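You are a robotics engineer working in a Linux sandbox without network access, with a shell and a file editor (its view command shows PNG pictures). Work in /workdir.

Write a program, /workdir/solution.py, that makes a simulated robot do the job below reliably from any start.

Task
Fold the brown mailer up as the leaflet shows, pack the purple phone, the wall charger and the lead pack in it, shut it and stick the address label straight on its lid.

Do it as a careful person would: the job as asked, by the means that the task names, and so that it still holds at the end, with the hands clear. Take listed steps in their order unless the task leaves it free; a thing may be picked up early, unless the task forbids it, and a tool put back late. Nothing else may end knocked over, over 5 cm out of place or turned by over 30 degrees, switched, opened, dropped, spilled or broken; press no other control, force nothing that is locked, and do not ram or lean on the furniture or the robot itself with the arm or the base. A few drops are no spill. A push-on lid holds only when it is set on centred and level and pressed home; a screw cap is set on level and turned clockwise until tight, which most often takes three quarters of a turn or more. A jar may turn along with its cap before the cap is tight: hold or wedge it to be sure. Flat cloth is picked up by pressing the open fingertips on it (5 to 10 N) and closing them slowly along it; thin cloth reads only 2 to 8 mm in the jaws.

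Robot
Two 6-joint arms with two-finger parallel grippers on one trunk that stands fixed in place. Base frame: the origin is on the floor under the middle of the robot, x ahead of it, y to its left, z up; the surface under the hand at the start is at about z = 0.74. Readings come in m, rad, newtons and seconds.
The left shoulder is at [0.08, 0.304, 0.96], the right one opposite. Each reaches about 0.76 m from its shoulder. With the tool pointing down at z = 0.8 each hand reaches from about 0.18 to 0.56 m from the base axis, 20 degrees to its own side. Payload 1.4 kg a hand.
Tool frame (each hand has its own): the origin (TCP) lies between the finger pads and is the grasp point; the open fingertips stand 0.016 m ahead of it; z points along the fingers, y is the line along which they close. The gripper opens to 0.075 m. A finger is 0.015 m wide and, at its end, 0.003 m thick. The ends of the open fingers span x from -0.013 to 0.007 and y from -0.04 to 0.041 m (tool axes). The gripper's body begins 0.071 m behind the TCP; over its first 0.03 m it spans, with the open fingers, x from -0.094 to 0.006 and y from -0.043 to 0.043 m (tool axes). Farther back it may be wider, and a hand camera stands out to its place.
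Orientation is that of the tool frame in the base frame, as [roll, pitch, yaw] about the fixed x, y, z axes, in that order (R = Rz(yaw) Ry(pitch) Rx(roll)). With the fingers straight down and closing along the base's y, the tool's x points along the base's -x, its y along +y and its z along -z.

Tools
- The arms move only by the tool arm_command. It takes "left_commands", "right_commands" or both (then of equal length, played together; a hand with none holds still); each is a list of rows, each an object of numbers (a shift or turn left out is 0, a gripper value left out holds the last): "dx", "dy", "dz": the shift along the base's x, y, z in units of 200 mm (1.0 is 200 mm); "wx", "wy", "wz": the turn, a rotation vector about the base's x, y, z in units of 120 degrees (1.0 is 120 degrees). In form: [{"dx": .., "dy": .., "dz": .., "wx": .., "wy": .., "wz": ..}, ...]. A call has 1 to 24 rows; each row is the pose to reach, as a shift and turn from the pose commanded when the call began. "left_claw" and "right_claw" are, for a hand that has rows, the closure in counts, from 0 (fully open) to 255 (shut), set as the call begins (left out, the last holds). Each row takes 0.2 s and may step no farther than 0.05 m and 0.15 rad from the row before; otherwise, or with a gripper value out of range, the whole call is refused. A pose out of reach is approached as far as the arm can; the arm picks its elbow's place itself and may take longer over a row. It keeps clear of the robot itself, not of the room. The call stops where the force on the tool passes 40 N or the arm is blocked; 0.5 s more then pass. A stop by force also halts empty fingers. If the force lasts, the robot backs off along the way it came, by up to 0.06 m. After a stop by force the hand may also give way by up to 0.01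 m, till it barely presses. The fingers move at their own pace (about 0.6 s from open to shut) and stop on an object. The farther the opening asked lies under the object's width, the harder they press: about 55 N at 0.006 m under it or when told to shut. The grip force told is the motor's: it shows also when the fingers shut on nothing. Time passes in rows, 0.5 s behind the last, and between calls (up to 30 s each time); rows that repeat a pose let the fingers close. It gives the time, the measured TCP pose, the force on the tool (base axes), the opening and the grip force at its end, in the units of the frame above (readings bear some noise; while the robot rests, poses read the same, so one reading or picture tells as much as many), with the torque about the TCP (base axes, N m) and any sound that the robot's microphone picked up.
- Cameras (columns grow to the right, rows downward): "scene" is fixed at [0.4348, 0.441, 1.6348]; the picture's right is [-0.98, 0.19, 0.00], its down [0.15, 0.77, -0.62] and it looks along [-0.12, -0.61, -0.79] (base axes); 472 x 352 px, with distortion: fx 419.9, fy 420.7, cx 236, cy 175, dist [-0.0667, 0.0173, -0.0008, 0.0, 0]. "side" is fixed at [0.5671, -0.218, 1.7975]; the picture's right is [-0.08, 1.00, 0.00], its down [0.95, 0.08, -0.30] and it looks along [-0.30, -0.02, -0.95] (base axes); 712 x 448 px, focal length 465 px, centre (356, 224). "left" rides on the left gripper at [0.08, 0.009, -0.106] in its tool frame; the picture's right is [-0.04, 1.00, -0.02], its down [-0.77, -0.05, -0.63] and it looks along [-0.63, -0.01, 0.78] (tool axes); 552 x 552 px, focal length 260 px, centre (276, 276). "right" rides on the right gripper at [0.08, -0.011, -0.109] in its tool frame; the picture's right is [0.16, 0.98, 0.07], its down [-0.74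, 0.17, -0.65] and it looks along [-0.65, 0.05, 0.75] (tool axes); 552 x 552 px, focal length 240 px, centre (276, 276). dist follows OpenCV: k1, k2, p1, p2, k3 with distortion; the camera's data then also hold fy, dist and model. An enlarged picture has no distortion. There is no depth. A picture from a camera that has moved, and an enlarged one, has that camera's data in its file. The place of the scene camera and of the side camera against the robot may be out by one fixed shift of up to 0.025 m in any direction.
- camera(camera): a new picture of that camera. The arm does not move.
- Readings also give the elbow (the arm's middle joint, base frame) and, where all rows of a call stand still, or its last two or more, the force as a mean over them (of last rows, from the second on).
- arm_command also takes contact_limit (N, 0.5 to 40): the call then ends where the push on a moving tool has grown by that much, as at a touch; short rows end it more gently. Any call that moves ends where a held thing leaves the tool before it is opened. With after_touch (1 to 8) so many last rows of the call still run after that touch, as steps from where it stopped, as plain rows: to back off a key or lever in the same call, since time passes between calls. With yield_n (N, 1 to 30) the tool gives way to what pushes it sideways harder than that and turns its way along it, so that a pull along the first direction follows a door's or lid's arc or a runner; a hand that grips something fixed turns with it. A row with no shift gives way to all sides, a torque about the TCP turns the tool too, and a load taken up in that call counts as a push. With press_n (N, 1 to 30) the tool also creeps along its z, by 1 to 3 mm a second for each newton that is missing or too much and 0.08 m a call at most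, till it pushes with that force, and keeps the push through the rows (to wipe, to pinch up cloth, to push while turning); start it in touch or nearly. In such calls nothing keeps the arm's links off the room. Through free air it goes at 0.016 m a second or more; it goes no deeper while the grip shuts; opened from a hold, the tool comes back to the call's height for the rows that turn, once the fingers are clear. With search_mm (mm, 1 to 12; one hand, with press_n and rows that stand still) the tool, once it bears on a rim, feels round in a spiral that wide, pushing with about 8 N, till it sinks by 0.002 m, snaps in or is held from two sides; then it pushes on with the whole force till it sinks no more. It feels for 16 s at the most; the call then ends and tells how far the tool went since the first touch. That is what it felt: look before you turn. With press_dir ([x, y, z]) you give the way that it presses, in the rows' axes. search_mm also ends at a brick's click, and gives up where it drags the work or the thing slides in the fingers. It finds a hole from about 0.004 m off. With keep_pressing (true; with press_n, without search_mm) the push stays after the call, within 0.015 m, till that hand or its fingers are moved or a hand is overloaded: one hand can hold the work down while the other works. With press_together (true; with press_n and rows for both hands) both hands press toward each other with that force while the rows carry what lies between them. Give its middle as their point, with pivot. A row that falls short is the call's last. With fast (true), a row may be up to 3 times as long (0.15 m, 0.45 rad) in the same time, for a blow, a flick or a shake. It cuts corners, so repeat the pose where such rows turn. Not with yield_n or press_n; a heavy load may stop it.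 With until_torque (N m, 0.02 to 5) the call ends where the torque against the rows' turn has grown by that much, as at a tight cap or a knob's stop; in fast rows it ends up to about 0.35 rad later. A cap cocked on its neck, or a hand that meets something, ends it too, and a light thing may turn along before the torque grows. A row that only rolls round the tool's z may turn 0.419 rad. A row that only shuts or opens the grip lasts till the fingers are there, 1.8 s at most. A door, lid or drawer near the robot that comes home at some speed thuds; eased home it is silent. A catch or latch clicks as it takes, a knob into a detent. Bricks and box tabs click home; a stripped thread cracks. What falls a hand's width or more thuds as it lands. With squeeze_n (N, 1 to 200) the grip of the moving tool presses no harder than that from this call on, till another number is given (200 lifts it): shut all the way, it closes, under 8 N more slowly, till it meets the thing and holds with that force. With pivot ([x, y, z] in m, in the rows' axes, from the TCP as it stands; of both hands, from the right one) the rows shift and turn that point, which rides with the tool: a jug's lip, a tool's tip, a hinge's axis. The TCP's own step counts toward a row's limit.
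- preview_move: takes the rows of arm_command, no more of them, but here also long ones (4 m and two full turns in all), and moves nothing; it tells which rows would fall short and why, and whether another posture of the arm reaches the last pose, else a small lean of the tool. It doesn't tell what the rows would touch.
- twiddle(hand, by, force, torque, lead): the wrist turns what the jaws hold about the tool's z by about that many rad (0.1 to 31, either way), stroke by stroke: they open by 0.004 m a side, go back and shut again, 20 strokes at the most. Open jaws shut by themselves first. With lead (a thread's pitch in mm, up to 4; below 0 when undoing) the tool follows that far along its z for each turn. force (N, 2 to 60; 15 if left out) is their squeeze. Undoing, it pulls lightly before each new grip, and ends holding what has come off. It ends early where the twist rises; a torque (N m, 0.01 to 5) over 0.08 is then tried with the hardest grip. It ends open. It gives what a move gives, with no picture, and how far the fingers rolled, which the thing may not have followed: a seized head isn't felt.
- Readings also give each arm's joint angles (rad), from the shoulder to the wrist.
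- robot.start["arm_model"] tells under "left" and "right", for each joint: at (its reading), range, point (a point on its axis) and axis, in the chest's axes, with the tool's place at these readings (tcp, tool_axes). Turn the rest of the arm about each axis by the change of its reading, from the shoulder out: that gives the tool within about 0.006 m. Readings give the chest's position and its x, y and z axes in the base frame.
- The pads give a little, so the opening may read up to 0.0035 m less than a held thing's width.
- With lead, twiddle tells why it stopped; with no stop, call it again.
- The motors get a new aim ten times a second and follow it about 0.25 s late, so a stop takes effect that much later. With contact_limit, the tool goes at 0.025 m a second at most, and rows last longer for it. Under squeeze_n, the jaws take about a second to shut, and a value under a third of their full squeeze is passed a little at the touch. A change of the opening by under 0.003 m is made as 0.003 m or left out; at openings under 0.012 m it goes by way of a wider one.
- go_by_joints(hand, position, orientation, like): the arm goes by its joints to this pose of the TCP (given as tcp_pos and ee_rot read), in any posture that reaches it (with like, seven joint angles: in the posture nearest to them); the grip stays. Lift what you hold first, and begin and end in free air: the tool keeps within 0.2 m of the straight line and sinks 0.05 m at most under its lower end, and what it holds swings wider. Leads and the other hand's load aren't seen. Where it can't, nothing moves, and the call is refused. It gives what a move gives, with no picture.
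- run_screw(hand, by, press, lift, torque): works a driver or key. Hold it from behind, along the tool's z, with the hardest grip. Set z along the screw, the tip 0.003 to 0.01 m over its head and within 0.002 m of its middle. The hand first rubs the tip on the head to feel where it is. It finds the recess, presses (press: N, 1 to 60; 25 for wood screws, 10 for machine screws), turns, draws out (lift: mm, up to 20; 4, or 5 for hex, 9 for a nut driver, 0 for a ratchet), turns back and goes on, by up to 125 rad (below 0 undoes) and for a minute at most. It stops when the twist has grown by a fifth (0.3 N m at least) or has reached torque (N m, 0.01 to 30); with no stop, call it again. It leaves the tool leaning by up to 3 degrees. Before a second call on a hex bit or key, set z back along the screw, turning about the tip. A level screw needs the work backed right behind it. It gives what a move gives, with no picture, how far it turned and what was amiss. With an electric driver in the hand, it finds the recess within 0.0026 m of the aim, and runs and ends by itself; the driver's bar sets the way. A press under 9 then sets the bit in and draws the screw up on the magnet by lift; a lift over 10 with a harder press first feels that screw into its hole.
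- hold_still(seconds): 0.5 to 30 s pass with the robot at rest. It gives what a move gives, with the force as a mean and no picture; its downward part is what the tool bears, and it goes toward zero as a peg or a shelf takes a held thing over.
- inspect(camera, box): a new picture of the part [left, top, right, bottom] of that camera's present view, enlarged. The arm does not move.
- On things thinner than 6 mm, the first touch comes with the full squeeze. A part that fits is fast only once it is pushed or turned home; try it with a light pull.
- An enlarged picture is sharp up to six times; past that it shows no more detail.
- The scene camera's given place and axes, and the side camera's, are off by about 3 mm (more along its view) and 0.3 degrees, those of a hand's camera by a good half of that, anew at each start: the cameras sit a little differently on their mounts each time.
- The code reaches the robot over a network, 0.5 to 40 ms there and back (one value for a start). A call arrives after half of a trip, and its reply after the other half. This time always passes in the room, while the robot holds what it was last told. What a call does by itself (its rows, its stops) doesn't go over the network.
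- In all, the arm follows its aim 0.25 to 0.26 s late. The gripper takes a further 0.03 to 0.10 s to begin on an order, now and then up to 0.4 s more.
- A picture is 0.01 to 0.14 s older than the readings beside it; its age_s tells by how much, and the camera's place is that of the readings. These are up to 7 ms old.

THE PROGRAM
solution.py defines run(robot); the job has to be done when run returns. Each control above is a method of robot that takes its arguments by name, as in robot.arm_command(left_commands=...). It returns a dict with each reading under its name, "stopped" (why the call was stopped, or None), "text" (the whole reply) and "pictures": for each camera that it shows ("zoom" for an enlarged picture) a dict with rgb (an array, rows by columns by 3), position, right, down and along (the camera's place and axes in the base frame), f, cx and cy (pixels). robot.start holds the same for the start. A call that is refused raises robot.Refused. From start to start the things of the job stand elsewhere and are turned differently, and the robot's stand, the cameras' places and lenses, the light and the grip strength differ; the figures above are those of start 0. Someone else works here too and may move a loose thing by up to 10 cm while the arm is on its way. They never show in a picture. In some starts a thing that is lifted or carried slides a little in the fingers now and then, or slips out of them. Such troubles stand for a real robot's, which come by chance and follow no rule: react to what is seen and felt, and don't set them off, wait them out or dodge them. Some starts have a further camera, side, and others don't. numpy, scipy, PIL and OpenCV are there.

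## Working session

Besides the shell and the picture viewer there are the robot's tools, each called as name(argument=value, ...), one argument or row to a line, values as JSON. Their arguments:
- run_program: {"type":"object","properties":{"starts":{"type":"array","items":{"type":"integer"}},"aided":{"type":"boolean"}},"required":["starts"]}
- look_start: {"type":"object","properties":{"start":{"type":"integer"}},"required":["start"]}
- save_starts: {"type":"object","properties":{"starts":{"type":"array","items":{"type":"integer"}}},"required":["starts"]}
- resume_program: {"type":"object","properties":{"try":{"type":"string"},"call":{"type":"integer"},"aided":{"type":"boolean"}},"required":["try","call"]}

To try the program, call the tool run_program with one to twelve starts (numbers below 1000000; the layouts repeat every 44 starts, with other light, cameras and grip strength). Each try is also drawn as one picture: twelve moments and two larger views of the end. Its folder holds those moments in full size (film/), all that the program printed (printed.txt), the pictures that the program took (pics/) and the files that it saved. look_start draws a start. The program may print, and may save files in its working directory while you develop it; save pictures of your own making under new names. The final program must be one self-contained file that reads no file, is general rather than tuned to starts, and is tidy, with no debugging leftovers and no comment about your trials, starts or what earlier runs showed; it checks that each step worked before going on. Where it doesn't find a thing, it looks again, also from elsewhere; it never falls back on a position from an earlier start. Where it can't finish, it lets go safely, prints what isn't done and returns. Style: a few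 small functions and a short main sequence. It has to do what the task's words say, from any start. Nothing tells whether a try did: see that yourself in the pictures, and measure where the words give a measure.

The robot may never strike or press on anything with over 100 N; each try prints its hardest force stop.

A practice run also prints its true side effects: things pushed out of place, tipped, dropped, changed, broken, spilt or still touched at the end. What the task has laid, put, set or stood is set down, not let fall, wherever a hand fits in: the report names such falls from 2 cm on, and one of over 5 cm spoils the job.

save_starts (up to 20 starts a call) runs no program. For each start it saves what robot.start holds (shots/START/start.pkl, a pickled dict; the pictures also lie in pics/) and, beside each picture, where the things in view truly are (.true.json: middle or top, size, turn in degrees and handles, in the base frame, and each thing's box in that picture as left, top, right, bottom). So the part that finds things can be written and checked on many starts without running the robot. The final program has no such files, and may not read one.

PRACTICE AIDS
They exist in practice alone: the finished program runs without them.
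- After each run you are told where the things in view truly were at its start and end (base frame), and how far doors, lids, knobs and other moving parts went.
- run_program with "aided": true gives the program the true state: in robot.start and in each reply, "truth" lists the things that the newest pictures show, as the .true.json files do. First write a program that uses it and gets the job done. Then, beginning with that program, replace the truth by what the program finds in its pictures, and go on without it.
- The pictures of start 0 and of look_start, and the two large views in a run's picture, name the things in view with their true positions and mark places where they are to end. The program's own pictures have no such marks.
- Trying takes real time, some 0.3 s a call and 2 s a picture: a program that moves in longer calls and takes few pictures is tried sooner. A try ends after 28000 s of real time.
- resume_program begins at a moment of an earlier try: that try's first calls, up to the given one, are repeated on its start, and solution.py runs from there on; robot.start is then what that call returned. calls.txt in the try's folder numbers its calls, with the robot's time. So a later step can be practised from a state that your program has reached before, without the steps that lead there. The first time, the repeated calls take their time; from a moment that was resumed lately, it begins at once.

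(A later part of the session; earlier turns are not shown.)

```bash
cd /workdir && cat src/2_arms.py src/3_cameras.py
```

```text
# ---------------------------------------------------------------- arms

JOINTS = [0, 1, 3, 4, 5, 6]
TIP = shift(z=16)
STIFFNESS = np.array([80, 80, 80, 10, 10, 10.0])
FRICTION = np.array([7, 4, 6, 9, 10, 10]) * 1e-3
FRICTION_PER_NM = np.array([0, 1.85, 2, 10, 8, 0]) * 1e-3
DROOP = np.array([0, -3, -3, 0, 0, 0]) * 1e-3
FLEX = np.array([0, 1, 1, 5, 1, 0]) * 1e-3
BACKLASH = np.array([4, 1.2, 0.5, 0.9, 1.1, 1.2]) * 1e-3
LINK_MASS = np.array([1.4, 1.0, 0.45, 0.4, 0.7])
STRETCHED = np.array([0.005, 0.005, 0.55, 0.005, 0.005, 0.005])
PACE = np.array([1.6, 1.6, 1.2, 1, 1, 0.8])
BEAM = np.array([145, 440, 30])
NO_PUSH, NO_LOAD = np.zeros(3), np.zeros((0, 4))
# Ends of a call after which the move can go on: card that slips on a finger, or a pose that is all but reached.
HARMLESS = r"left the tool|short by 0\.0(0[0-6])? m and 0\.0([0-5]\d*)? rad"
# The hand as balls: x, y, z, radius.
FINGER = np.array([(x, r - 2, -h, r) for h, r, xs in ((3, 4, [0]), (20, 6, [0, -20]), (40, 8, [0, -20, -38]),
                                                      (66, 11, [-3, -28, -55, -82])) for x in xs])
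PALM = np.array([(x, y, -89, 13) for x in (-84, -56, -28, -2) for y in (-35, 0, 35)]
                + [(-44, 0, z, 31) for z in (-120, -150, -182)]
                + [(10, 0, -122, 9), (45, 0, -122, 9), (84, 0, -126, 20)])


class Arm:
    """One arm. Poses are those of the point between the fingertips."""

    def __init__(self, start, name):
        model = start["arm_model"][name]
        chest = np.array(start["chest position"])
        self.name = name
        self.side = 1 if name == "right" else -1
        self.zero = np.array(model["at"])[JOINTS]
        self.low, self.high = np.array(model["range"])[JOINTS].T
        self.points = (np.array(model["point"])[JOINTS] + chest) * 1e3
        self.axes = unit(np.array(model["axis"])[JOINTS])
        axes = Rotation.from_matrix(np.array(model["tool_axes"]).T).as_matrix()
        self.tool = frame(axes, (np.array(model["tcp"]) + chest) * 1e3) @ TIP
        self.offsets, self.mount = np.zeros(6), np.eye(4)
        self.read(start)
        self.sent, self.adrift = self.tcp, False
        self.aim = self.wanted = self.q
        self.way, self.push = np.zeros(6), NO_PUSH
        self.load, self.source = NO_LOAD, None

    def read(self, reply):
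        R = Rotation.from_euler("xyz", reply[self.name + "_ee_rot"]).as_matrix()
        self.locate(frame(R, np.array(reply[self.name + "_tcp_pos"]) * 1e3))
        self.gap = reply[self.name + "_finger_gap"] * 1e3
        self.squeeze = reply[self.name + "_grasp_force"]

    def locate(self, tcp):
        self.tcp, self.q = tcp, self.inverse(tcp @ TIP)[0]

    def chain(self, q):
        """The tip's pose by the joint angles, with each joint's axis and a point on it."""
        R, p, axes, points = np.eye(3), np.zeros(3), [], []
        for axis, point, angle in zip(self.axes, self.points, q - self.zero):
            axes.append(R @ axis)
            points.append(R @ point + p)
            R = R @ rot(axis * angle)
            p = points[-1] - R @ point
        return frame(R, p) @ self.tool, np.array(axes), np.array(points)

    def inverse(self, pose):
        """Joint angles for a tip pose, with the elbow up, and by how much it is out of reach."""
        wrist = apply(pose, (-44, 0, -182.3)) - (60, -300.1 * self.side, 960)
        heading = np.arctan2(wrist[1], wrist[0])
        axes = rot(-heading * UP) @ pose[:3, :3]
        pitch, swivel = np.arctan2(axes[0, 2], axes[2, 2]) % (2 * np.pi), -np.arcsin(np.clip(axes[1, 2], -1, 1))
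        roll = (rot(pitch * Y_AXIS) @ rot(swivel * X_AXIS)).T @ axes[:, 0]
        out, up = norm(wrist[:2]) - 20 - 74 * np.sin(pitch), wrist[2] - 74 * np.cos(pitch)
        span = np.clip(np.hypot(out, up), 20, 510)
        elbow = np.arccos((span ** 2 - 264 ** 2 - 252.3 ** 2) / (2 * 264 * 252.3))
        shoulder = np.arctan2(out, up) - np.arctan2(252.3 * np.sin(elbow), 264 + 252.3 * np.cos(elbow))
        elbow += 0.2404
        q = (self.side * heading, shoulder, elbow, pitch - shoulder - elbow,
             np.pi / 2 + self.side * swivel, self.side * np.arctan2(roll[1], roll[0]))
        return np.array(q), np.hypot(out, up) - 510

    def levers(self, q):
        """Torque on each joint for a force at the tip."""
        M, axes, points = self.chain(q)
        return np.cross(axes, M[:3, 3] - points) * 1e-3

    def weight(self, q):
        """Torque of the arm's own weight on each joint."""
        M, axes, p = self.chain(q)
        centres = np.array([*(p[1:4] + p[2:5]) / 2, p[5], apply(M, (-44, 0, -116))])
        borne = np.triu(np.tile(LINK_MASS, (6, 1)), -1)
        moments = borne @ centres - borne.sum(1)[:, None] * p
        return 9.81e-3 * (moments[:, 0] * axes[:, 1] - moments[:, 1] * axes[:, 0])

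    def sag(self, q, way=0):
        """What load and play add to the motors' angles."""
        return FLEX * self.weight(q) - BACKLASH * way

    @property
    def links(self):
        return self.q + self.sag(self.q, np.clip((self.aim - self.q) / 0.008, -1, 1))

    def forward(self, links):
        return self.mount @ self.chain(links + self.offsets)[0]

    @property
    def pose(self):
        return self.forward(self.links)

    @property
    def goal(self):
        return self.forward(self.wanted + self.sag(self.wanted))

    @property
    def force(self):
        """What the fingertips press with, by how far the joints fall short."""
        scale = 1 / (STIFFNESS * (FRICTION + FRICTION_PER_NM * np.abs(self.weight(self.q))))
        torque = STIFFNESS * (self.wanted - self.q)
        return self.push + np.linalg.lstsq(self.levers(self.q) * scale[:, None], torque * scale, rcond=None)[0]

    def solve(self, goal):
        """Motor angles for a true pose, and about how many mm of reach are to spare."""
        q, miss = self.inverse(inv(self.mount) @ goal)
        q = q - self.offsets - self.sag(q)
        return q, min(-miss, 200 * np.minimum(q - self.low, self.high - q).min())

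    def posture(self, goal):
        """Motor angles for a true pose; at the end of its reach the hand gives up a little of its tilt."""
        def miss(angles):
            return offset(self.forward(angles + self.sag(angles)), goal) * np.repeat([1, 40], 3)

        q, spare = self.solve(goal)
        if spare < 0:
            bounds = self.low + STRETCHED, self.high - 0.005
            q = least_squares(miss, np.clip(q, *bounds), bounds=bounds, method="dogbox", max_nfev=12).x
            require(norm(miss(q)) < 9, f"the {self.name} hand is {-spare:.0f} mm short of its goal")
        return q

    def balls(self, q, gap, as_read=False):
        """Centres and radii of balls that fill the hand and the arm: truly, or as the controller has them."""
        M, _, p = self.chain(q if as_read else q + self.offsets)
        finger = FINGER + (0, gap / 2, 0, 0)
        parts = np.vstack([finger, finger * (1, -1, 1, 1), PALM, self.load])
        centres = np.vstack([apply(M, parts[:, :3]), p[4], np.linspace(p[3], p[2], 6), np.linspace(p[2], p[1], 6)[1:4]])
        radii = np.r_[parts[:, 3], 42, 42, 32, 32, 36, 45, 50, 40, 36, 36]
        return centres if as_read else apply(self.mount, centres), radii

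    def command(self, q, push):
        """The TCP pose to send so that the soft, sticky joints come to q and press with push."""
        levers = self.levers(q)
        torque = levers @ push
        self.way = np.clip(self.way + (q - self.wanted) / 0.002 + levers @ (push - self.push) / 0.2, -1, 1)
        band = FRICTION + FRICTION_PER_NM * np.abs(self.weight(q) - torque) + BACKLASH
        aim = q + 0.9 * band * self.way + DROOP + torque / STIFFNESS
        self.wanted, self.push = q, push
        self.aim = np.clip(aim, self.low + 0.005, self.high - 0.005)
        return self.chain(self.aim)[0] @ inv(TIP)


def hand(point, camera, lean=0.0, toward=0.0):
    """Fingers down at a point, the camera's side at one azimuth, the wrist leaning toward another."""
    return shift(*point) @ turn((-sin(toward), cos(toward), 0), lean) @ turn(UP, camera) @ turn(X_AXIS, 180)


def down(newtons):
    return -newtons * UP


def off_body(points):
    """Distance from the beam that carries the arms, or from the post on it."""
    beam = norm(np.maximum(np.abs(points - (0, 0, 820)) - BEAM, 0), axis=1)
    return np.minimum(beam, norm(points[:, :2] + (60, 0), axis=1) - 70)


def curve(start, end, bows, step):
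    """Joint angles along a smooth path that bows away from the straight one."""
    knots = np.linspace(start, end, 4) + np.vstack([np.zeros(6), bows, np.zeros(6)])
    count = 4 + int(norm(np.diff(knots, axis=0) * PACE, axis=1).sum() / step)
    t = (1 - np.cos(np.pi * np.arange(1, count + 1) / count)) / 2
    return np.array([(1 - t) ** 3, 3 * t * (1 - t) ** 2, 3 * t * t * (1 - t), t ** 3]).T @ knots


def way_out(arm, clearance):
    """Joint angles along the short straight way that best backs a hand off what it is close to."""
    ends = [arm.solve(shift(*35 * unit(np.array(way))) @ arm.goal)[0] for way in product((-1, 0, 1), repeat=3) if any(way)]
    return max((np.linspace(arm.wanted, end, 4) for end in ends), key=lambda path: sum(map(clearance, path)))


class Rig:
    """Both arms, moved along joint paths."""

    def __init__(self, robot):
        self.robot = robot
        self.left, self.right = self.arms = [Arm(robot.start, name) for name in ("left", "right")]
        self.table = 740.0
        self.clicks = 0

    def arm(self, side):
        return self.arms[side > 0]

    def take(self, reply):
        self.clicks += reply["text"].count("click")
        for arm in self.arms:
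            arm.read(reply)

    def restate(self, arm, tcp):
        """Sends the commanded pose outright: rows only count from the last one, which a stop changes."""
        arm.sent, angles = tcp, Rotation.from_matrix(tcp[:3, :3]).as_euler("xyz")
        with suppress(self.robot.Refused):
            self.take(self.robot.go_by_joints(hand=arm.name, position=list(tcp[:3, 3] / 1e3),
                                              orientation=list(angles), like=list(np.insert(arm.q, 2, 0))))

    def send(self, poses, options):
        """One call with these TCP poses; returns how many were done, and why not all."""
        for arm in poses:
            steps = [offset(arm.sent, pose) / np.repeat([200, rad(120)], 3) for pose in poses[arm]]
            options[arm.name + "_commands"] = [dict(zip("dx dy dz wx wy wz".split(), s.tolist())) for s in steps]
        reply = self.robot.arm_command(fast=True, **options)
        self.take(reply)
        problem = reply["stopped"] or "".join(re.findall(".*out of reach.*", reply["text"]))
        done = int([*re.findall(r"row (\d+)", problem), len(steps)][0])
        for arm in self.arms:
            if "now the measured one" in reply["text"]:
                arm.sent, arm.adrift = arm.tcp, True
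            elif arm in poses:
                arm.sent, arm.adrift = poses[arm][done - 1], arm.adrift or bool(problem)
                if problem and not re.search(HARMLESS, problem):
                    self.restate(arm, arm.tcp)
        return done - bool(reply["stopped"]), problem

    def play(self, paths, settle=1, gap=None, **options):
        """Runs, for each arm, a list of (joint angles, push); the fingers go to the gap as it begins."""
        count = max(map(len, paths.values())) + settle
        for arm in paths:
            if gap is not None:
                options[arm.name + "_claw"] = int(round(255 * (1 - min(gap, 75) / 75)))
            if not arm.push.any():
                arm.way = np.clip(arm.way + (arm.wanted - arm.q) / 0.002, -1, 1)
        first, breaks = 0, 0
        while first < count:
            rows = range(first, min(first + 24, count))
            poses = {arm: [arm.command(*path[min(i, len(path) - 1)]) for i in rows] for arm, path in paths.items()}
            done, problem = self.send(poses, options)
            first, breaks = first + done, breaks + bool(problem)
            if problem and "left the tool" in problem:
                paths = {arm: paths.get(arm, [(arm.wanted, arm.push)]) for arm in self.arms}
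            if breaks > 3 or problem and not re.search(HARMLESS, problem):
                for arm in self.arms:
                    if arm.adrift:
                        arm.wanted, arm.aim, arm.push = arm.q, arm.q, NO_PUSH
                raise Trouble(problem)

    def move(self, routes, speed=80.0, settle=1, **options):
        """Straight lines through poses, or (pose, push) pairs; the arms keep in step."""
        paths = {arm: [] for arm in routes}
        last = {arm: (arm.goal, arm.push) for arm in routes}
        for i in range(max(map(len, routes.values()))):
            stops = {arm: route[min(i, len(route) - 1)] for arm, route in routes.items()}
            stops = {arm: stop if isinstance(stop, tuple) else (stop, NO_PUSH) for arm, stop in stops.items()}
            count = 1
            for arm, (pose, push) in stops.items():
                way = offset(last[arm][0], pose)
                joints = np.abs(arm.solve(pose)[0] - arm.solve(last[arm][0])[0]).max()
                count = max(count, max(norm(way[:3]), 80 * joints) / (0.2 * speed), norm(way[3:]) / 0.15,
                            norm(push - last[arm][1]) / 3)
            for (arm, (pose, push)), t in product(stops.items(), np.linspace(0, 1, int(np.ceil(count)) + 1)[1:]):
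                paths[arm].append((arm.posture(between(last[arm][0], pose, t)), last[arm][1] * (1 - t) + push * t))
            last = stops
        self.play(paths, settle, **options)

    def grip(self, gap, *arms, settle=2, **options):
        self.play({arm: [(arm.wanted, arm.push)] for arm in arms}, settle, gap, **options)

    def grip_card(self, *arms):
        self.grip(0, *arms)
        require(min(arm.gap for arm in arms) > 0.45, "the fingers missed the card")

    def room(self, arm, gap, obstacles):
        """A function that tells by how much a posture stays clear of everything."""
        things = cKDTree(obstacles)
        other = self.arm(-arm.side)
        others, widths = other.balls(other.q, other.gap)

        def clearance(q):
            if (q < arm.low - 0.04).any() or (q > arm.high + 0.04).any():
                return -100
            centres, radii = arm.balls(q, gap)
            arms = (norm(centres[:, None] - others, axis=2) - widths).min(1) - 15
            free = [things.query(centres)[0], centres[:, 2] - self.table, off_body(centres) - 20, arms]
            shoulder = norm(centres[:-9] - arm.points[1], axis=1) - radii[:-9] - 85
            return min((np.min(free, 0) - radii).min(), shoulder.min())
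        return clearance

    def swing(self, arm, goal, obstacles, gap=None):
        """Through free air, by the joints and round whatever is in the way."""
        if arm.adrift:
            self.restate(arm, arm.sent)
            arm.adrift = False
        clearance = self.room(arm, max(arm.gap, gap or 0), obstacles)
        lead = way_out(arm, clearance) if clearance(arm.wanted) < 18 else [arm.wanted]
        start, end = lead[-1], arm.posture(goal)
        ends = np.array([clearance(start), clearance(end)]) - 2
        random, least = np.random.default_rng(0), np.inf
        for spread in np.linspace(0, 1, 150):
            bows = spread * (random.normal(0, 0.8, (2, 6)) / PACE + (0, -0.5, -0.3, 0, 0, 0))
            path = curve(start, end, bows, 0.07)
            needed = np.minimum((ends + 40 * norm((path[:, None] - (start, end)) * PACE, axis=2)).min(1), 30)
            lack = max(need - clearance(q) for q, need in zip(path, needed))
            if lack < least:
                least, best = lack, bows
            if least <= 10 * spread:
                break
        require(least <= 25, f"the {arm.name} arm finds no free way")
        cramped = len(lead) > 1 and gap is not None and abs(gap - arm.gap) > 2
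        self.play({arm: [(q, NO_PUSH) for q in (*lead[1:], *curve(start, end, best, 0.17))]}, 2, None if cramped else gap)
        require(apart(arm.pose, arm.goal) < 30, f"the {arm.name} arm is held up")
        if cramped:
            self.grip(gap, arm, settle=1)


# ---------------------------------------------------------------- cameras

# Colours as log(red / green) + i log(blue / green): hue, its tolerance and the least saturation.
HUES = {"card": (-56, 30, 0.14), "mat": (-150, 35, 0.14), "phone": (63, 25, 0.25), "lead pack": (148, 22, 0.3)}
CARD_TONES = np.array([0.17, 0, -0.25])


class View:
    """A picture, with its camera's true pose and what the arms hide of it."""

    def __init__(self, picture, pose, tint, balls):
        self.pose, self.focal = pose, picture["f"]
        self.eye = pose[:3, 3]
        self.centre = np.array([picture["cx"], picture["cy"]]) - 0.5
        self.rgb = cv2.GaussianBlur(np.float32(picture["rgb"]), (0, 0), 0.7) + 8
        self.tones = np.log(self.rgb) - np.float32(tint)
        self.card = self.shows("card")
        rows, columns = self.card.shape
        pixels = grid(np.arange(0, rows + 4, 4), np.arange(0, columns + 4, 4))[..., ::-1]
        rays = unit(np.insert(pixels - self.centre, 2, self.focal, -1))
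        self.sight = np.full(rays.shape[:2], 1e4, np.float32)
        for centre, radius in zip(apply(inv(pose), balls[0]), balls[1] + 3):
            if norm(centre) > radius + 8:
                covered = rays @ centre > np.sqrt(centre @ centre - radius ** 2)
                self.sight[covered] = np.minimum(self.sight[covered], norm(centre) - radius)
        self.sight = cv2.erode(self.sight, np.ones((3, 3)), borderValue=0)

    def shows(self, kind):
        """For each pixel, how well it has this colour (0 to 1)."""
        red, green, blue = np.moveaxis(self.tones, -1, 0)
        chroma = red - green + 1j * (blue - green)
        if kind == "thing":
            return np.clip(1 - self.card - self.shows("mat"), 0, 1)
        if kind in ("white", "pale"):
            return np.clip(np.minimum((0.2 - np.abs(chroma)) * 12, (blue + (0.05 if kind == "white" else 0.7)) * 6), 0, 1)
        if kind == "dark":
            return np.clip(np.minimum((0.3 - np.abs(chroma - 0.15j)) * 12, (-0.2 - green) * 6), 0, 1)
        hue, tolerance, saturation = HUES[kind]
        error = np.abs(np.angle(chroma * np.exp(-1j * rad(hue)), deg=True))
        return np.float32(np.clip(0.5 + np.minimum((tolerance - error) / 16, (np.abs(chroma) - saturation) * 12), 0, 1))

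    def project(self, points):
        local = (points - self.eye) @ self.pose[:3, :3]
        return self.centre + self.focal * local[..., :2] / np.maximum(local[..., 2:], 1)

    def sees(self, points):
        free = sample(self.sight, self.project(points) / 4) > norm(points - self.eye, axis=-1)
        return free & (points[..., 0] > BEAM[0])

    def card_edges(self, points, along, across, bare, radius):
        """Looks across expected edges of card for real ones: how far off they are, and how clear.

        bare tells for each whether no other card should lie behind it.
        """
        ticks = np.arange(-14, 15)
        steps = np.maximum(radius / 11, 0.8 * norm(points - self.eye, axis=1) / self.focal)[:, None]
        spots = points[:, None] + (ticks * steps)[..., None] * across[:, None]
        lanes = [self.project(spots + k * along[:, None]) for k in (-1.2, 0, 1.2)]
        rgb, card = (np.mean([sample(image, lane) for lane in lanes], 0) for image in (self.rgb, self.card))
        slope = norm(rgb[:, 3:-1] - rgb[:, 1:-3], axis=2)
        before, peak, after = slope[:, :-2], slope[:, 1:-1], slope[:, 2:]
        misses = (ticks[3:-3] + 0.5 * (after - before) / np.maximum(2 * peak - before - after, 1e-3)) * steps
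        clear = np.clip(peak / norm(rgb[:, 3:-3] + 10, axis=2) * 12 - 0.4, 0, 1) * (peak >= np.maximum(before, after))
        free = self.sees(spots)
        clear *= card[:, :-6] * (1 - card[:, 6:] * bare[:, None]) * free[:, :-6] * free[:, 6:]
        clear *= np.clip(1 - (misses / np.maximum(radius, 2 * steps)) ** 2 / 1.5, 0, 1)
        best = np.arange(len(points)), clear.argmax(1)
        return misses[best], clear[best]


def told_pose(picture):
    axes = Rotation.from_matrix(np.transpose([picture[key] for key in ("right", "down", "along")]))
    return frame(axes.as_matrix(), np.array(picture["position"]) * 1e3)


class Cameras:
    """Takes pictures and puts right what the cameras' data are out by."""

    def __init__(self, rig):
        self.rig = rig
        self.first = rig.robot.start["pictures"]
        self.carriers = {arm.name: arm for arm in rig.arms}
        self.fixed = [name for name in self.first if name not in self.carriers]
        self.trusted = list(self.first)
        self.tints = {name: np.zeros(3) for name in self.first}
        self.fixes = {name: np.eye(4) for name in self.first}
        self.seats = {name: told_pose(picture) for name, picture in self.first.items()}
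        for name, arm in self.carriers.items():
            self.seats[name] = inv(arm.tcp @ TIP) @ self.seats[name]

    def pose(self, name):
        carrier = self.carriers[name].pose if name in self.carriers else np.eye(4)
        return carrier @ self.seats[name] @ self.fixes[name]

    def look(self, name, points=None):
        """A new view, enlarged on the given points."""
        first = self.first[name]
        size = np.array(first["rgb"].shape[1::-1])
        low, high = 0 * size, size
        if points is not None:
            local = apply(inv(self.pose(name)), points)
            pixels = (first["cx"], first["cy"]) + first["f"] * local[:, :2] / np.maximum(local[:, 2:], 1)
            low = np.clip(pixels.min(0) - 16, 0, size - 40)
            high = np.clip(pixels.max(0) + 16, low + 40, size)
        picture = self.rig.robot.inspect(camera=name, box=[int(v) for v in (*low, *high)])["pictures"]["zoom"]
        if name in self.carriers:
            self.carriers[name].locate(told_pose(picture) @ inv(TIP @ self.seats[name]))
        balls = [np.concatenate(parts) for parts in zip(*(arm.balls(arm.q, arm.gap) for arm in self.rig.arms))]
        return View(picture, self.pose(name), self.tints[name], balls)

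    def views(self, points, afar=False):
        """New views from all cameras, or only from the fixed ones; these are enlarged on the points."""
        return [self.look(name, points if name in self.fixed else None)
                for name in self.trusted if name in self.fixed or not afar]
```

```bash
cd /workdir && cat src/6_bench.py src/90_things.py
```

```text
# ---------------------------------------------------------------- the work place

ASIDE = {"lean": 0, "spread": 400}
STANCES = ({}, {"lean": 28, "spread": 160}, ASIDE)


class Bench(Rig):
    """The robot with what it knows of its work place."""

    def __init__(self, robot):
        super().__init__(robot)
        self.cameras = Cameras(self)
        self.box = self.label = self.mat = self.holder = None
        self.items, self.spots, self.packed, self.labelled = {}, {}, [], False
        self.fixtures = cKDTree(np.vstack([block(shift(400, 0, self.table + 70), 500, 1200, 0),
                                           block(shift(590, 0, self.table + 200), 0, 1200, 300)]))

    def item_points(self, but=None):
        return [block(pose, *ITEMS[name][1:]) for name, pose in self.items.items() if name != but]

    def standing(self):
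        """What stands up from the table."""
        points = self.box.points()
        return np.vstack([self.fixtures.data, points[points[:, 2] > self.table + 20]])

    def obstacles(self):
        return np.vstack([self.fixtures.data, *self.item_points()] + ([self.box.points()] if self.box else []))

    def ease(self, arm, pose, gap=0, newtons=0, things=None):
        """How many mm a pose, pressing down with a force, has to spare: of reach and of room."""
        q, spare = arm.solve(pose)
        if spare < -30:
            return spare
        centres, radii = arm.balls(q, gap)
        aimed = arm.balls(np.clip(q + arm.levers(q) @ down(newtons) / STIFFNESS, arm.low, arm.high), gap, True)[0]
        free = np.minimum((things or self.fixtures).query(centres)[0] - 5, off_body(aimed) - 20)
        return min(spare, (free - radii).min())

    def inside_mat(self, points):
        """How far points lie inside the mat's edge."""
        return (MAT / 2 - np.abs(apply(inv(self.mat), points)[..., :2])).min(-1)

    def go(self, arm, goal, gap=None):
        self.swing(arm, goal, self.obstacles(), gap)

    def work(self, routes, **options):
        """Moves along routes that are given in the mailer's axes."""
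        def placed(stop):
            pose, push = stop if isinstance(stop, tuple) else (stop, NO_PUSH)
            return self.box.pose @ pose, self.box.pose[:3, :3] @ push
        self.move({arm: [placed(stop) for stop in route] for arm, route in routes.items()}, **options)

    def approach(self, goals, gap):
        """Brings hands to poses in the mailer's axes, and follows it if it has moved meanwhile."""
        for _ in range(3):
            before = self.box.pose
            for arm, goal in goals.items():
                self.go(arm, before @ goal, gap)
            self.measure()
            if apart(before, self.box.pose) < 20:
                return
        raise Trouble("the mailer does not stay put")

    def release(self, *arms, gap=30, retreat=50):
        """Lets go and draws back along the fingers, or more steeply where the reach ends."""
        def way_back(arm):
            ends = [shift(z=retreat * rise) @ arm.goal @ back(retreat * (1 - rise)) for rise in (0, 0.4, 0.8)]
            return [max(ends + [arm.goal], key=lambda end: min(self.ease(arm, end, gap), 5) - 8 * (apart(end, arm.goal) < 1))]
        self.move({arm: [arm.pose] for arm in arms}, settle=0)
        self.grip(max(gap, *(arm.gap + 14 for arm in arms)), *arms, squeeze_n=200)
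        self.move({arm: way_back(arm) for arm in arms}, settle=0)
        if self.holder in arms:
            self.holder = None

    def stand_by(self, *arms, lean=12, spread=250):
        """Takes arms up and aside, to where their cameras overlook the table."""
        for arm in arms or self.arms:
            goal = hand((290, -spread * arm.side, 995 + 2.5 * lean), 180 + 25 * arm.side, lean, 180)
            if apart(arm.goal, goal) > 5:
                self.go(arm, goal, 20)

    def overview(self, afar=False, **stance):
        self.stand_by(**stance)
        return self.cameras.views(block(shift(450, -80, self.table), 750, 1100, 0), afar)

    def measure(self, side=0, **expected):
        """Fits the mailer to new pictures.

        expected gives the angles that some hinges should have by now, on one side or both;
        several angles stand for the ways in which a step may have ended.
        """
        box = self.box
        guesses = np.tile(box.angles, (max(map(np.size, expected.values()), default=1), 1))
        for panel, each in product(expected, [side] if side else [1, -1]):
            guesses[:, part(panel, each)] = expected[panel]
        views = self.cameras.views(np.vstack([Mailer(box.pose, guess).points() for guess in guesses]))
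        require(box.track(views, self.table, guesses), "the mailer was lost from sight")


def locate_blank(bench):
    for stance in STANCES:
        score, pose = max((find_blank(view, bench.table) for view in bench.overview(**stance)), key=lambda f: f[0])
        if score > 1.1:
            return pose
    raise Trouble("the flat mailer was not found")


def sight_blank(cameras, name, blank):
    """Where a camera is against the blank, or None; its colours are balanced on the card."""
    view = cameras.look(name, apply(blank, BLANK) if name in cameras.fixed else None)
    seen = fit_blank(view, blank)
    if seen is not None:
        points = apply(seen, BLANK)
        tones = sample(view.tones, view.project(points[view.sees(points)]))
        cameras.tints[name] = cameras.tints[name] + np.median(tones, 0) - CARD_TONES
        return inv(seen) @ view.pose


def calibrate_on_blank(bench):
    """Looks at the flat blank from many sides to learn where the hands and cameras truly are."""
    cameras, blank, sightings = bench.cameras, locate_blank(bench), []
    before = {name: sight_blank(cameras, name, blank) for name in cameras.fixed}
    views = bench.overview(afar=True)
    bench.fixtures = cKDTree(np.vstack([bench.fixtures.data, find_leaflet(views, find_mat(views, bench.table)[1])]))
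    for arm in bench.arms:
        target = (blank @ BLANK_MIDDLE)[:3, 3]
        for pose in sighting_poses(bench, arm, cameras.seats[arm.name], target, bench.obstacles()):
            with suppress(Trouble):
                bench.go(arm, pose, 4)
            eye = sight_blank(cameras, arm.name, blank)
            if eye is not None:
                sightings.append((arm, arm.links, eye))
        bench.stand_by(arm)
    blank, misfits = calibrate(cameras, sightings, blank) if sightings else (blank, [])
    good = [arm for (arm, _, _), misfit in zip(sightings, misfits) if misfit < 3]
    require(min(map(good.count, bench.arms)) > 5, "the arms could not be calibrated")
    cameras.trusted = list(cameras.carriers)
    for name in cameras.fixed:
        eye = sight_blank(cameras, name, blank)
        if eye is not None:
            require(before[name] is None or apart(inv(before[name]), inv(eye)) < 12, "the mailer has been moved")
            cameras.fixes[name] = inv(cameras.seats[name]) @ blank @ eye
            cameras.trusted.append(name)
    bench.box, bench.table = Mailer(blank), blank[2, 3]


def map_room(bench):
    """Finds the mat and the label, and notes what must not be touched: the feeder and the leaflet behind the mat."""
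    views = bench.overview(lean=0)
    for stance in STANCES:
        views += bench.overview(**stance)
        mat_score, mat = find_mat(views, bench.table)
        score, label = find_label(views, cells_about(mat @ shift(z=LABEL_HEIGHT), *MAT + 240, 3), range(0, 360, 4))
        if mat_score > 0.3 and score > 1.0:
            feeder = block(label @ shift(0, 41, -LABEL_HEIGHT / 2), 120, 118, LABEL_HEIGHT)
            bench.mat, bench.label = mat, label
            bench.fixtures = cKDTree(np.vstack([feeder, block(label, 60, 85, 0), find_leaflet(views, mat)]))
            return
    raise Trouble("the mat and the label were not found")


def spot_item(bench, views, name, cells, before):
    """Seeks a thing on the mat, else beside it near where it was; notes its pose and returns whether it was found."""
    cells = cells * LEVEL + (bench.table + 8) * UP
    free = distance(cells, np.vstack([bench.fixtures.data, *bench.item_points(but=name)])) > 15
    score, pose = find_item(views, name, cells, free & (bench.inside_mat(cells) > -10), "thing")
    found = score > 0.35
    if before is not None and not (found and bench.inside_mat(pose[:3, 3]) > -5):
        score, pose = find_item(views, name, cells, free & (norm(cells - before[:3, 3], axis=2) < 125))
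        found = score > (0.15 if name == "phone" else 0.4)
    if found:
        bench.items[name] = pose
    return found


def find_items(bench):
    """Finds the things that are still to be packed."""
    views, before, cells = [], bench.items, cells_about(bench.mat, *MAT + 300, 3)
    for stance in STANCES:
        views += bench.overview(**stance)
        bench.items = {}
        missing = [name for name in ITEMS
                   if name not in bench.packed and not spot_item(bench, views, name, cells, before.get(name))]
        bench.items = before | bench.items
        if not missing:
            return
    raise Trouble("not found: " + ", ".join(missing))


# ---------------------------------------------------------------- moving the things to pack

HOVER = shift(z=35)
UPRIGHT, ANY_LEAN = (0, 10, 20), (0, -10, 10, -20, 20, 30, 38)


def azimuth(v):
    return np.degrees(np.arctan2(v[1], v[0]))


def room_at(bench, arm, pose, things):
    return min(bench.ease(arm, rise @ pose, 75, 0, things) for rise in (HOVER, np.eye(4)))


def grasps(bench, name, leans):
    """The roomier ways to take a thing: the arm, its lean, and the thing's pose once the fingers have squared it."""
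    ways, things = [], cKDTree(bench.standing())
    for lean, arm in product(leans, bench.arms):
        poses = [(bench.items[name] @ turn(UP, angle + skew), abs(skew)) for skew, angle in product((0, 18, -18), (0, 180))]
        rooms = np.array([room_at(bench, arm, pose @ grasp(lean), things) for pose, _ in poses])
        merits = np.where(rooms > 2, np.minimum(rooms, AMPLE) - [skew / 4 for _, skew in poses], -np.inf)
        ways.append((merits.max(), arm, lean, poses[merits.argmax()][0]))
    return [way for merit, *way in ways if merit > max(other[0] for other in ways) - 5]


def has_stayed(bench, name):
    """Looks at a thing from close by; if it is gone from there, seeks it anew."""
    before = bench.items[name]
    views = bench.cameras.views(block(before, 340, 340, 0))
    if not spot_item(bench, views, name, cells_about(before, 340, 340, 2), before):
        find_items(bench)
    bench.items[name] = min((bench.items[name] @ turn(UP, a) for a in (0, 180)), key=lambda pose: apart(before, pose))
    return apart(before, bench.items[name], 40) < 8


def carry(bench, name, arm, lean, pose, place, rise=HOVER):
    """Takes a thing and sets it down at a place; returns whether it got there."""
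    (colour, length, width, _), angle = ITEMS[name], inv(bench.items[name]) @ pose
    bench.stand_by(bench.arm(-arm.side), **ASIDE)
    bench.go(arm, HOVER @ pose @ grasp(lean), 75)
    if not has_stayed(bench, name):
        return False
    source = bench.items.pop(name) @ angle @ grasp(lean)
    bench.move({arm: [source]})
    for _ in range(4):
        if arm.squeeze < 4:
            bench.grip(0, arm, settle=7, squeeze_n=9)
    arm.load, arm.source = np.insert(block(inv(grasp(lean)), length - 16, width - 16, 0, step=32), 3, 9, 1), source
    bench.move({arm: [HOVER @ source]}, settle=0)
    if arm.gap > width - 10:
        bench.go(arm, rise @ place @ grasp(lean))
    if arm.gap > width - 10:
        bench.move({arm: [shift(z=6) @ place @ grasp(lean), (place @ grasp(lean), down(2))]})
    arrived, arm.load, arm.source = arm.gap > width - 10, NO_LOAD, None
    bench.grip(arm.gap + 14, arm, squeeze_n=200)
    bench.move({arm: [rise @ arm.goal]}, settle=2)
    bench.items[name], face = place, block(place, length, width, 0, step=4)
    if arrived and from_above([bench.cameras.look(arm.name)], colour, face).mean() > 0.2:
        return True
    find_items(bench)
    return False


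def rake(bench, name):
    """Pulls a thing that is too far to take toward an arm, with the fingertips on top of it."""
    def stroke(arm, veer):
        top = bench.items[name][:3, 3] + 10 * UP
        way = rot(rad(veer) * UP) @ unit((arm.points[0] - top) * LEVEL)
        return [shift(*far * way) @ fingertip(arm, top) for far in (8, 100)]

    def merit(way):
        return min(10, *(bench.ease(way[0], pose, 0, 4, things=others) for pose in stroke(*way))) - abs(way[1]) / 10

    others = cKDTree(np.vstack([bench.standing(), *bench.item_points(but=name)]))
    arm, veer = max(product(bench.arms, (0, 20, -20, 40, -40)), key=merit)
    bench.stand_by(bench.arm(-arm.side), **ASIDE)
    bench.go(arm, HOVER @ stroke(arm, veer)[0], 0)
    if has_stayed(bench, name):
        start, end = stroke(arm, veer)
        bench.move({arm: [shift(z=6) @ start, (start, down(4)), (end, down(4)), end, HOVER @ end]}, speed=40)
        bench.items[name] = shift(*offset(start, end)[:3]) @ bench.items[name]
        has_stayed(bench, name)


def footprints(name, places):
    """Points that fill a thing's outline at each of some places, seen from above."""
    outline = block(np.eye(4), *ITEMS[name][1:3], 0, step=16)
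    return np.array([apply(place, outline) for place in places]).reshape(-1, *outline.shape) * LEVEL


def free_places(bench, name, needed):
    """Places on the mat for a thing: first those in easy reach that are clear all round, yet waste little room."""
    spots = cells_about(bench.mat @ shift(z=8), *MAT, 14).reshape(-1, 3)
    taken = cKDTree(LEVEL * np.vstack([needed, bench.fixtures.data, *bench.item_points(but=name)]))
    turns = [turn(UP, yaw(bench.mat) + angle) for angle in range(0, 360, 30)]
    places = np.array([shift(*spot) @ turns for spot in spots[taken.query(spots * LEVEL)[0] > 25]]).reshape(-1, 4, 4)
    points = footprints(name, places)
    room = np.minimum(taken.query(points, distance_upper_bound=60)[0], np.minimum(bench.inside_mat(points) + 18, 60))
    reach = distance(places[:, :2, 3], [arm.points[0, :2] for arm in bench.arms])
    costs = np.maximum(np.abs(reach - 330), 70) / 10 + room.mean(1) / 6 - np.minimum(room.min(1), 28)
    return [places[i] for i in costs.argsort() if room[i].min() > 13]


def vacant(bench, name, places):
    others = [points * LEVEL for points in bench.item_points(but=name)]
    return [place for place, points in zip(places, footprints(name, places))
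            if all(distance(points, other).min() > 20 for other in others)]


def middle_places(bench, name):
    """Places at which a thing can pass from one hand to the other."""
    return vacant(bench, name, [shift(x, 0, bench.table + 9) @ turn(UP, angle)
                                for x, angle in product((370, 300, 440), (90, -90))])


def seats(bench, name):
    """Places on the flat blank, where a thing rides along when that is slid."""
    spots = (0, 0), (0, 80), (0, -80), (-135, 0), (135, 0), (0, 160), (0, 240)
    return vacant(bench, name, [bench.box.pose @ shift(*spot, 9) @ turn(UP, angle)
                                for spot, angle in product(spots, (0, 180))])


def rides(bench, name):
    return distance(footprints(name, [bench.items[name]]), apply(bench.box.pose, BLANK) * LEVEL).max() < 12


def in_the_way(bench, name, needed):
    return distance(footprints(name, [bench.items[name]]), needed * LEVEL).min() < 8


def nearest_first(bench):
    return sorted(bench.items, key=lambda name: bench.items[name][0, 3])


def relocate(bench, name, places, leans=()):
    """Gets a thing a step nearer to the first of the places that a hand reaches, with one of the leans if given."""
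    def reaches(arm, place, lean):
        return room_at(bench, arm, place @ grasp(lean), things) > 11

    ways, things = grasps(bench, name, ANY_LEAN), cKDTree(bench.standing())
    if not ways:
        return rake(bench, name)
    move = next(((arm, lean, pose, place) for place in places + middle_places(bench, name) for arm, lean, pose in ways
                 if reaches(arm, place, lean) and any(reaches(arm, place, later) for later in leans or [lean])), None)
    require(move, f"there is no room to put the {name} aside")
    carry(bench, name, *move)


def park(bench, name, needed, leans=()):
    """Gets a thing clear of the points that the work needs, and to where it can be taken with one of the leans."""
    for _ in range(7):
        if not in_the_way(bench, name, needed) and (not leans or grasps(bench, name, leans)):
            return
        relocate(bench, name, free_places(bench, name, needed), leans)
    raise Trouble(f"the {name} could not be put aside")


def pack(bench):
    """Stacks the things in the middle of the mailer."""
    def is_inside(name):
        return (np.abs(apply(inv(bench.box.pose), bench.items[name][:3, 3])[:2]) < (75, 45)).all()

    for name in [name for name in ITEMS if name not in bench.packed]:
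        for _ in range(5):
            if not is_inside(name):
                park(bench, name, block(bench.box.pose @ shift(y=30), 300, 290, 0), UPRIGHT)
                bench.measure()
                height = 2 + sum(ITEMS[other][3] for other in bench.packed)
                arm, lean, pose = grasps(bench, name, UPRIGHT)[0]
                carry(bench, name, arm, lean, pose, bench.box.pose @ in_box(arm.side, height + 8), shift(z=90 - height))
        require(is_inside(name), f"the {name} is not packed")
        bench.packed.append(name)
        del bench.items[name]


# ---------------------------------------------------------------- sliding the flat blank

HANDLES = np.vstack([grid(np.linspace(-190, 190, 7), (-30, 30), [0]).reshape(-1, 3),
                     grid((-60, 60), (-90, 90, 150, 200, 250), [0]).reshape(-1, 3)])


def fingertip(arm, point):
    """Shut fingers on a point, leaning toward the shoulder as far as the reach needs."""
    way = arm.points[0] - point
    return hand(point, azimuth(way) + 90 * arm.side, np.clip((norm(way[:2]) - 380) / 5, 0, 50), azimuth(way))


def slide_route(bench, goal):
    """Poses of the blank on its way to a goal; it is turned where there is room for that."""
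    def through(*stops):
        return [between(a, b, t) @ inv(BLANK_MIDDLE) for a, b in zip(stops, stops[1:])
                for t in np.linspace(0, 1, int(apart(a, b) / 35) + 2)[1:]]

    def merit(route):
        points = np.vstack([apply(pose, BLANK[::6]) for pose in route])
        off_stand = norm(points[:, :2], axis=1).min() - 110
        return min(bench.fixtures.query(points, distance_upper_bound=20)[0].min(), off_stand, 20) - len(route) / 2

    start, end = bench.box.pose @ BLANK_MIDDLE, goal @ BLANK_MIDDLE
    places = grid(range(290, 460, 30), range(-180, 181, 40), [bench.table]).reshape(-1, 3)
    detours = [through(start, frame(start[:3, :3], place), frame(end[:3, :3], place), end)
               for place in places[bench.inside_mat(places) > 110]]
    return [bench.box.pose] + max([through(start, end)] + detours, key=merit)


def slide_along(bench, route):
    """Presses both hands on the blank and takes it as far along a route as they can."""
    def count(arm, track):
        fine = (bench.inside_mat(point) > 10 and bench.ease(arm, fingertip(arm, point), 0, 7, things) > 5
                for point in track)
        return next((i for i, good in enumerate(fine) if not good), len(track))

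    things = cKDTree(np.vstack([bench.fixtures.data, *bench.item_points()]))
    riders = {name: inv(route[0]) @ pose for name, pose in bench.items.items() if rides(bench, name)}
    tracks = np.stack([apply(pose, HANDLES) for pose in route], 1)
    gaps = tracks[:, None, :, 1] - tracks[:, :, 1]
    counts = np.minimum.outer(*([count(arm, track) for track in tracks] for arm in bench.arms))
    counts = np.minimum(counts, np.cumprod(gaps > 200, 2).sum(2))
    balance = norm((HANDLES[:, None] + HANDLES) / 2 - (0, 50, 0), axis=2) + np.abs(gaps[..., 0] - 270)
    pair = np.unravel_index((counts - balance / 1000).argmax(), counts.shape)
    require(counts[pair] > 1, "the hands cannot slide the blank")
    poses = {arm: [fingertip(arm, point) for point in tracks[i, :counts[pair]]] for arm, i in zip(bench.arms, pair)}
    bench.stand_by(bench.right, **ASIDE)
    for arm in bench.arms:
        bench.go(arm, HOVER @ poses[arm][0], 1)
    bench.measure()
    if apart(bench.box.pose, route[0]) < 15:
        bench.move({arm: [shift(z=6) @ poses[arm][0], (poses[arm][0], down(7))] for arm in poses}, 50)
        bench.move({arm: [(b, down(7) + 2 * unit(offset(a, b)[:3])) for a, b in zip(stops, stops[1:])]
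                    for arm, stops in poses.items()}, 50)
        bench.move({arm: [(shift(*offset(arm.pose, arm.goal)[:2]) @ arm.goal, down(7))] for arm in poses}, 40)
        bench.move({arm: [arm.pose, HOVER @ arm.pose] for arm in poses})
        bench.box.pose = route[counts[pair] - 1]
        bench.measure()
        bench.items.update({name: bench.box.pose @ pose for name, pose in riders.items()})


def clear_route(bench, route, later):
    """Puts what lies in the blank's way aside for good, or else on the blank."""
    swept = np.vstack([apply(pose, BLANK[::3]) for pose in route])
    for name, _ in product(nearest_first(bench), range(5)):
        if in_the_way(bench, name, swept) and not rides(bench, name):
            relocate(bench, name, free_places(bench, name, np.vstack([swept, later])) + seats(bench, name))


def bring_blank(bench):
    """Slides the blank to where its front wall is lifted, and clears the room that the folding needs."""
    goal, later = bench.spots["front lift"], work_area(bench)
    for attempt in range(10):
        here, there = (min(margins(bench, pose, *stages()["front lift"], [])) for pose in (bench.box.pose, goal))
        if apart(bench.box.pose, goal) < 45 and here > min(there, 8) - 2 * attempt:
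            for name in nearest_first(bench):
                park(bench, name, np.vstack([later, bench.box.points()]))
            return
        route = slide_route(bench, goal)
        clear_route(bench, route, later)
        slide_along(bench, route)
    raise Trouble("the blank could not be brought in front of the arms")
```

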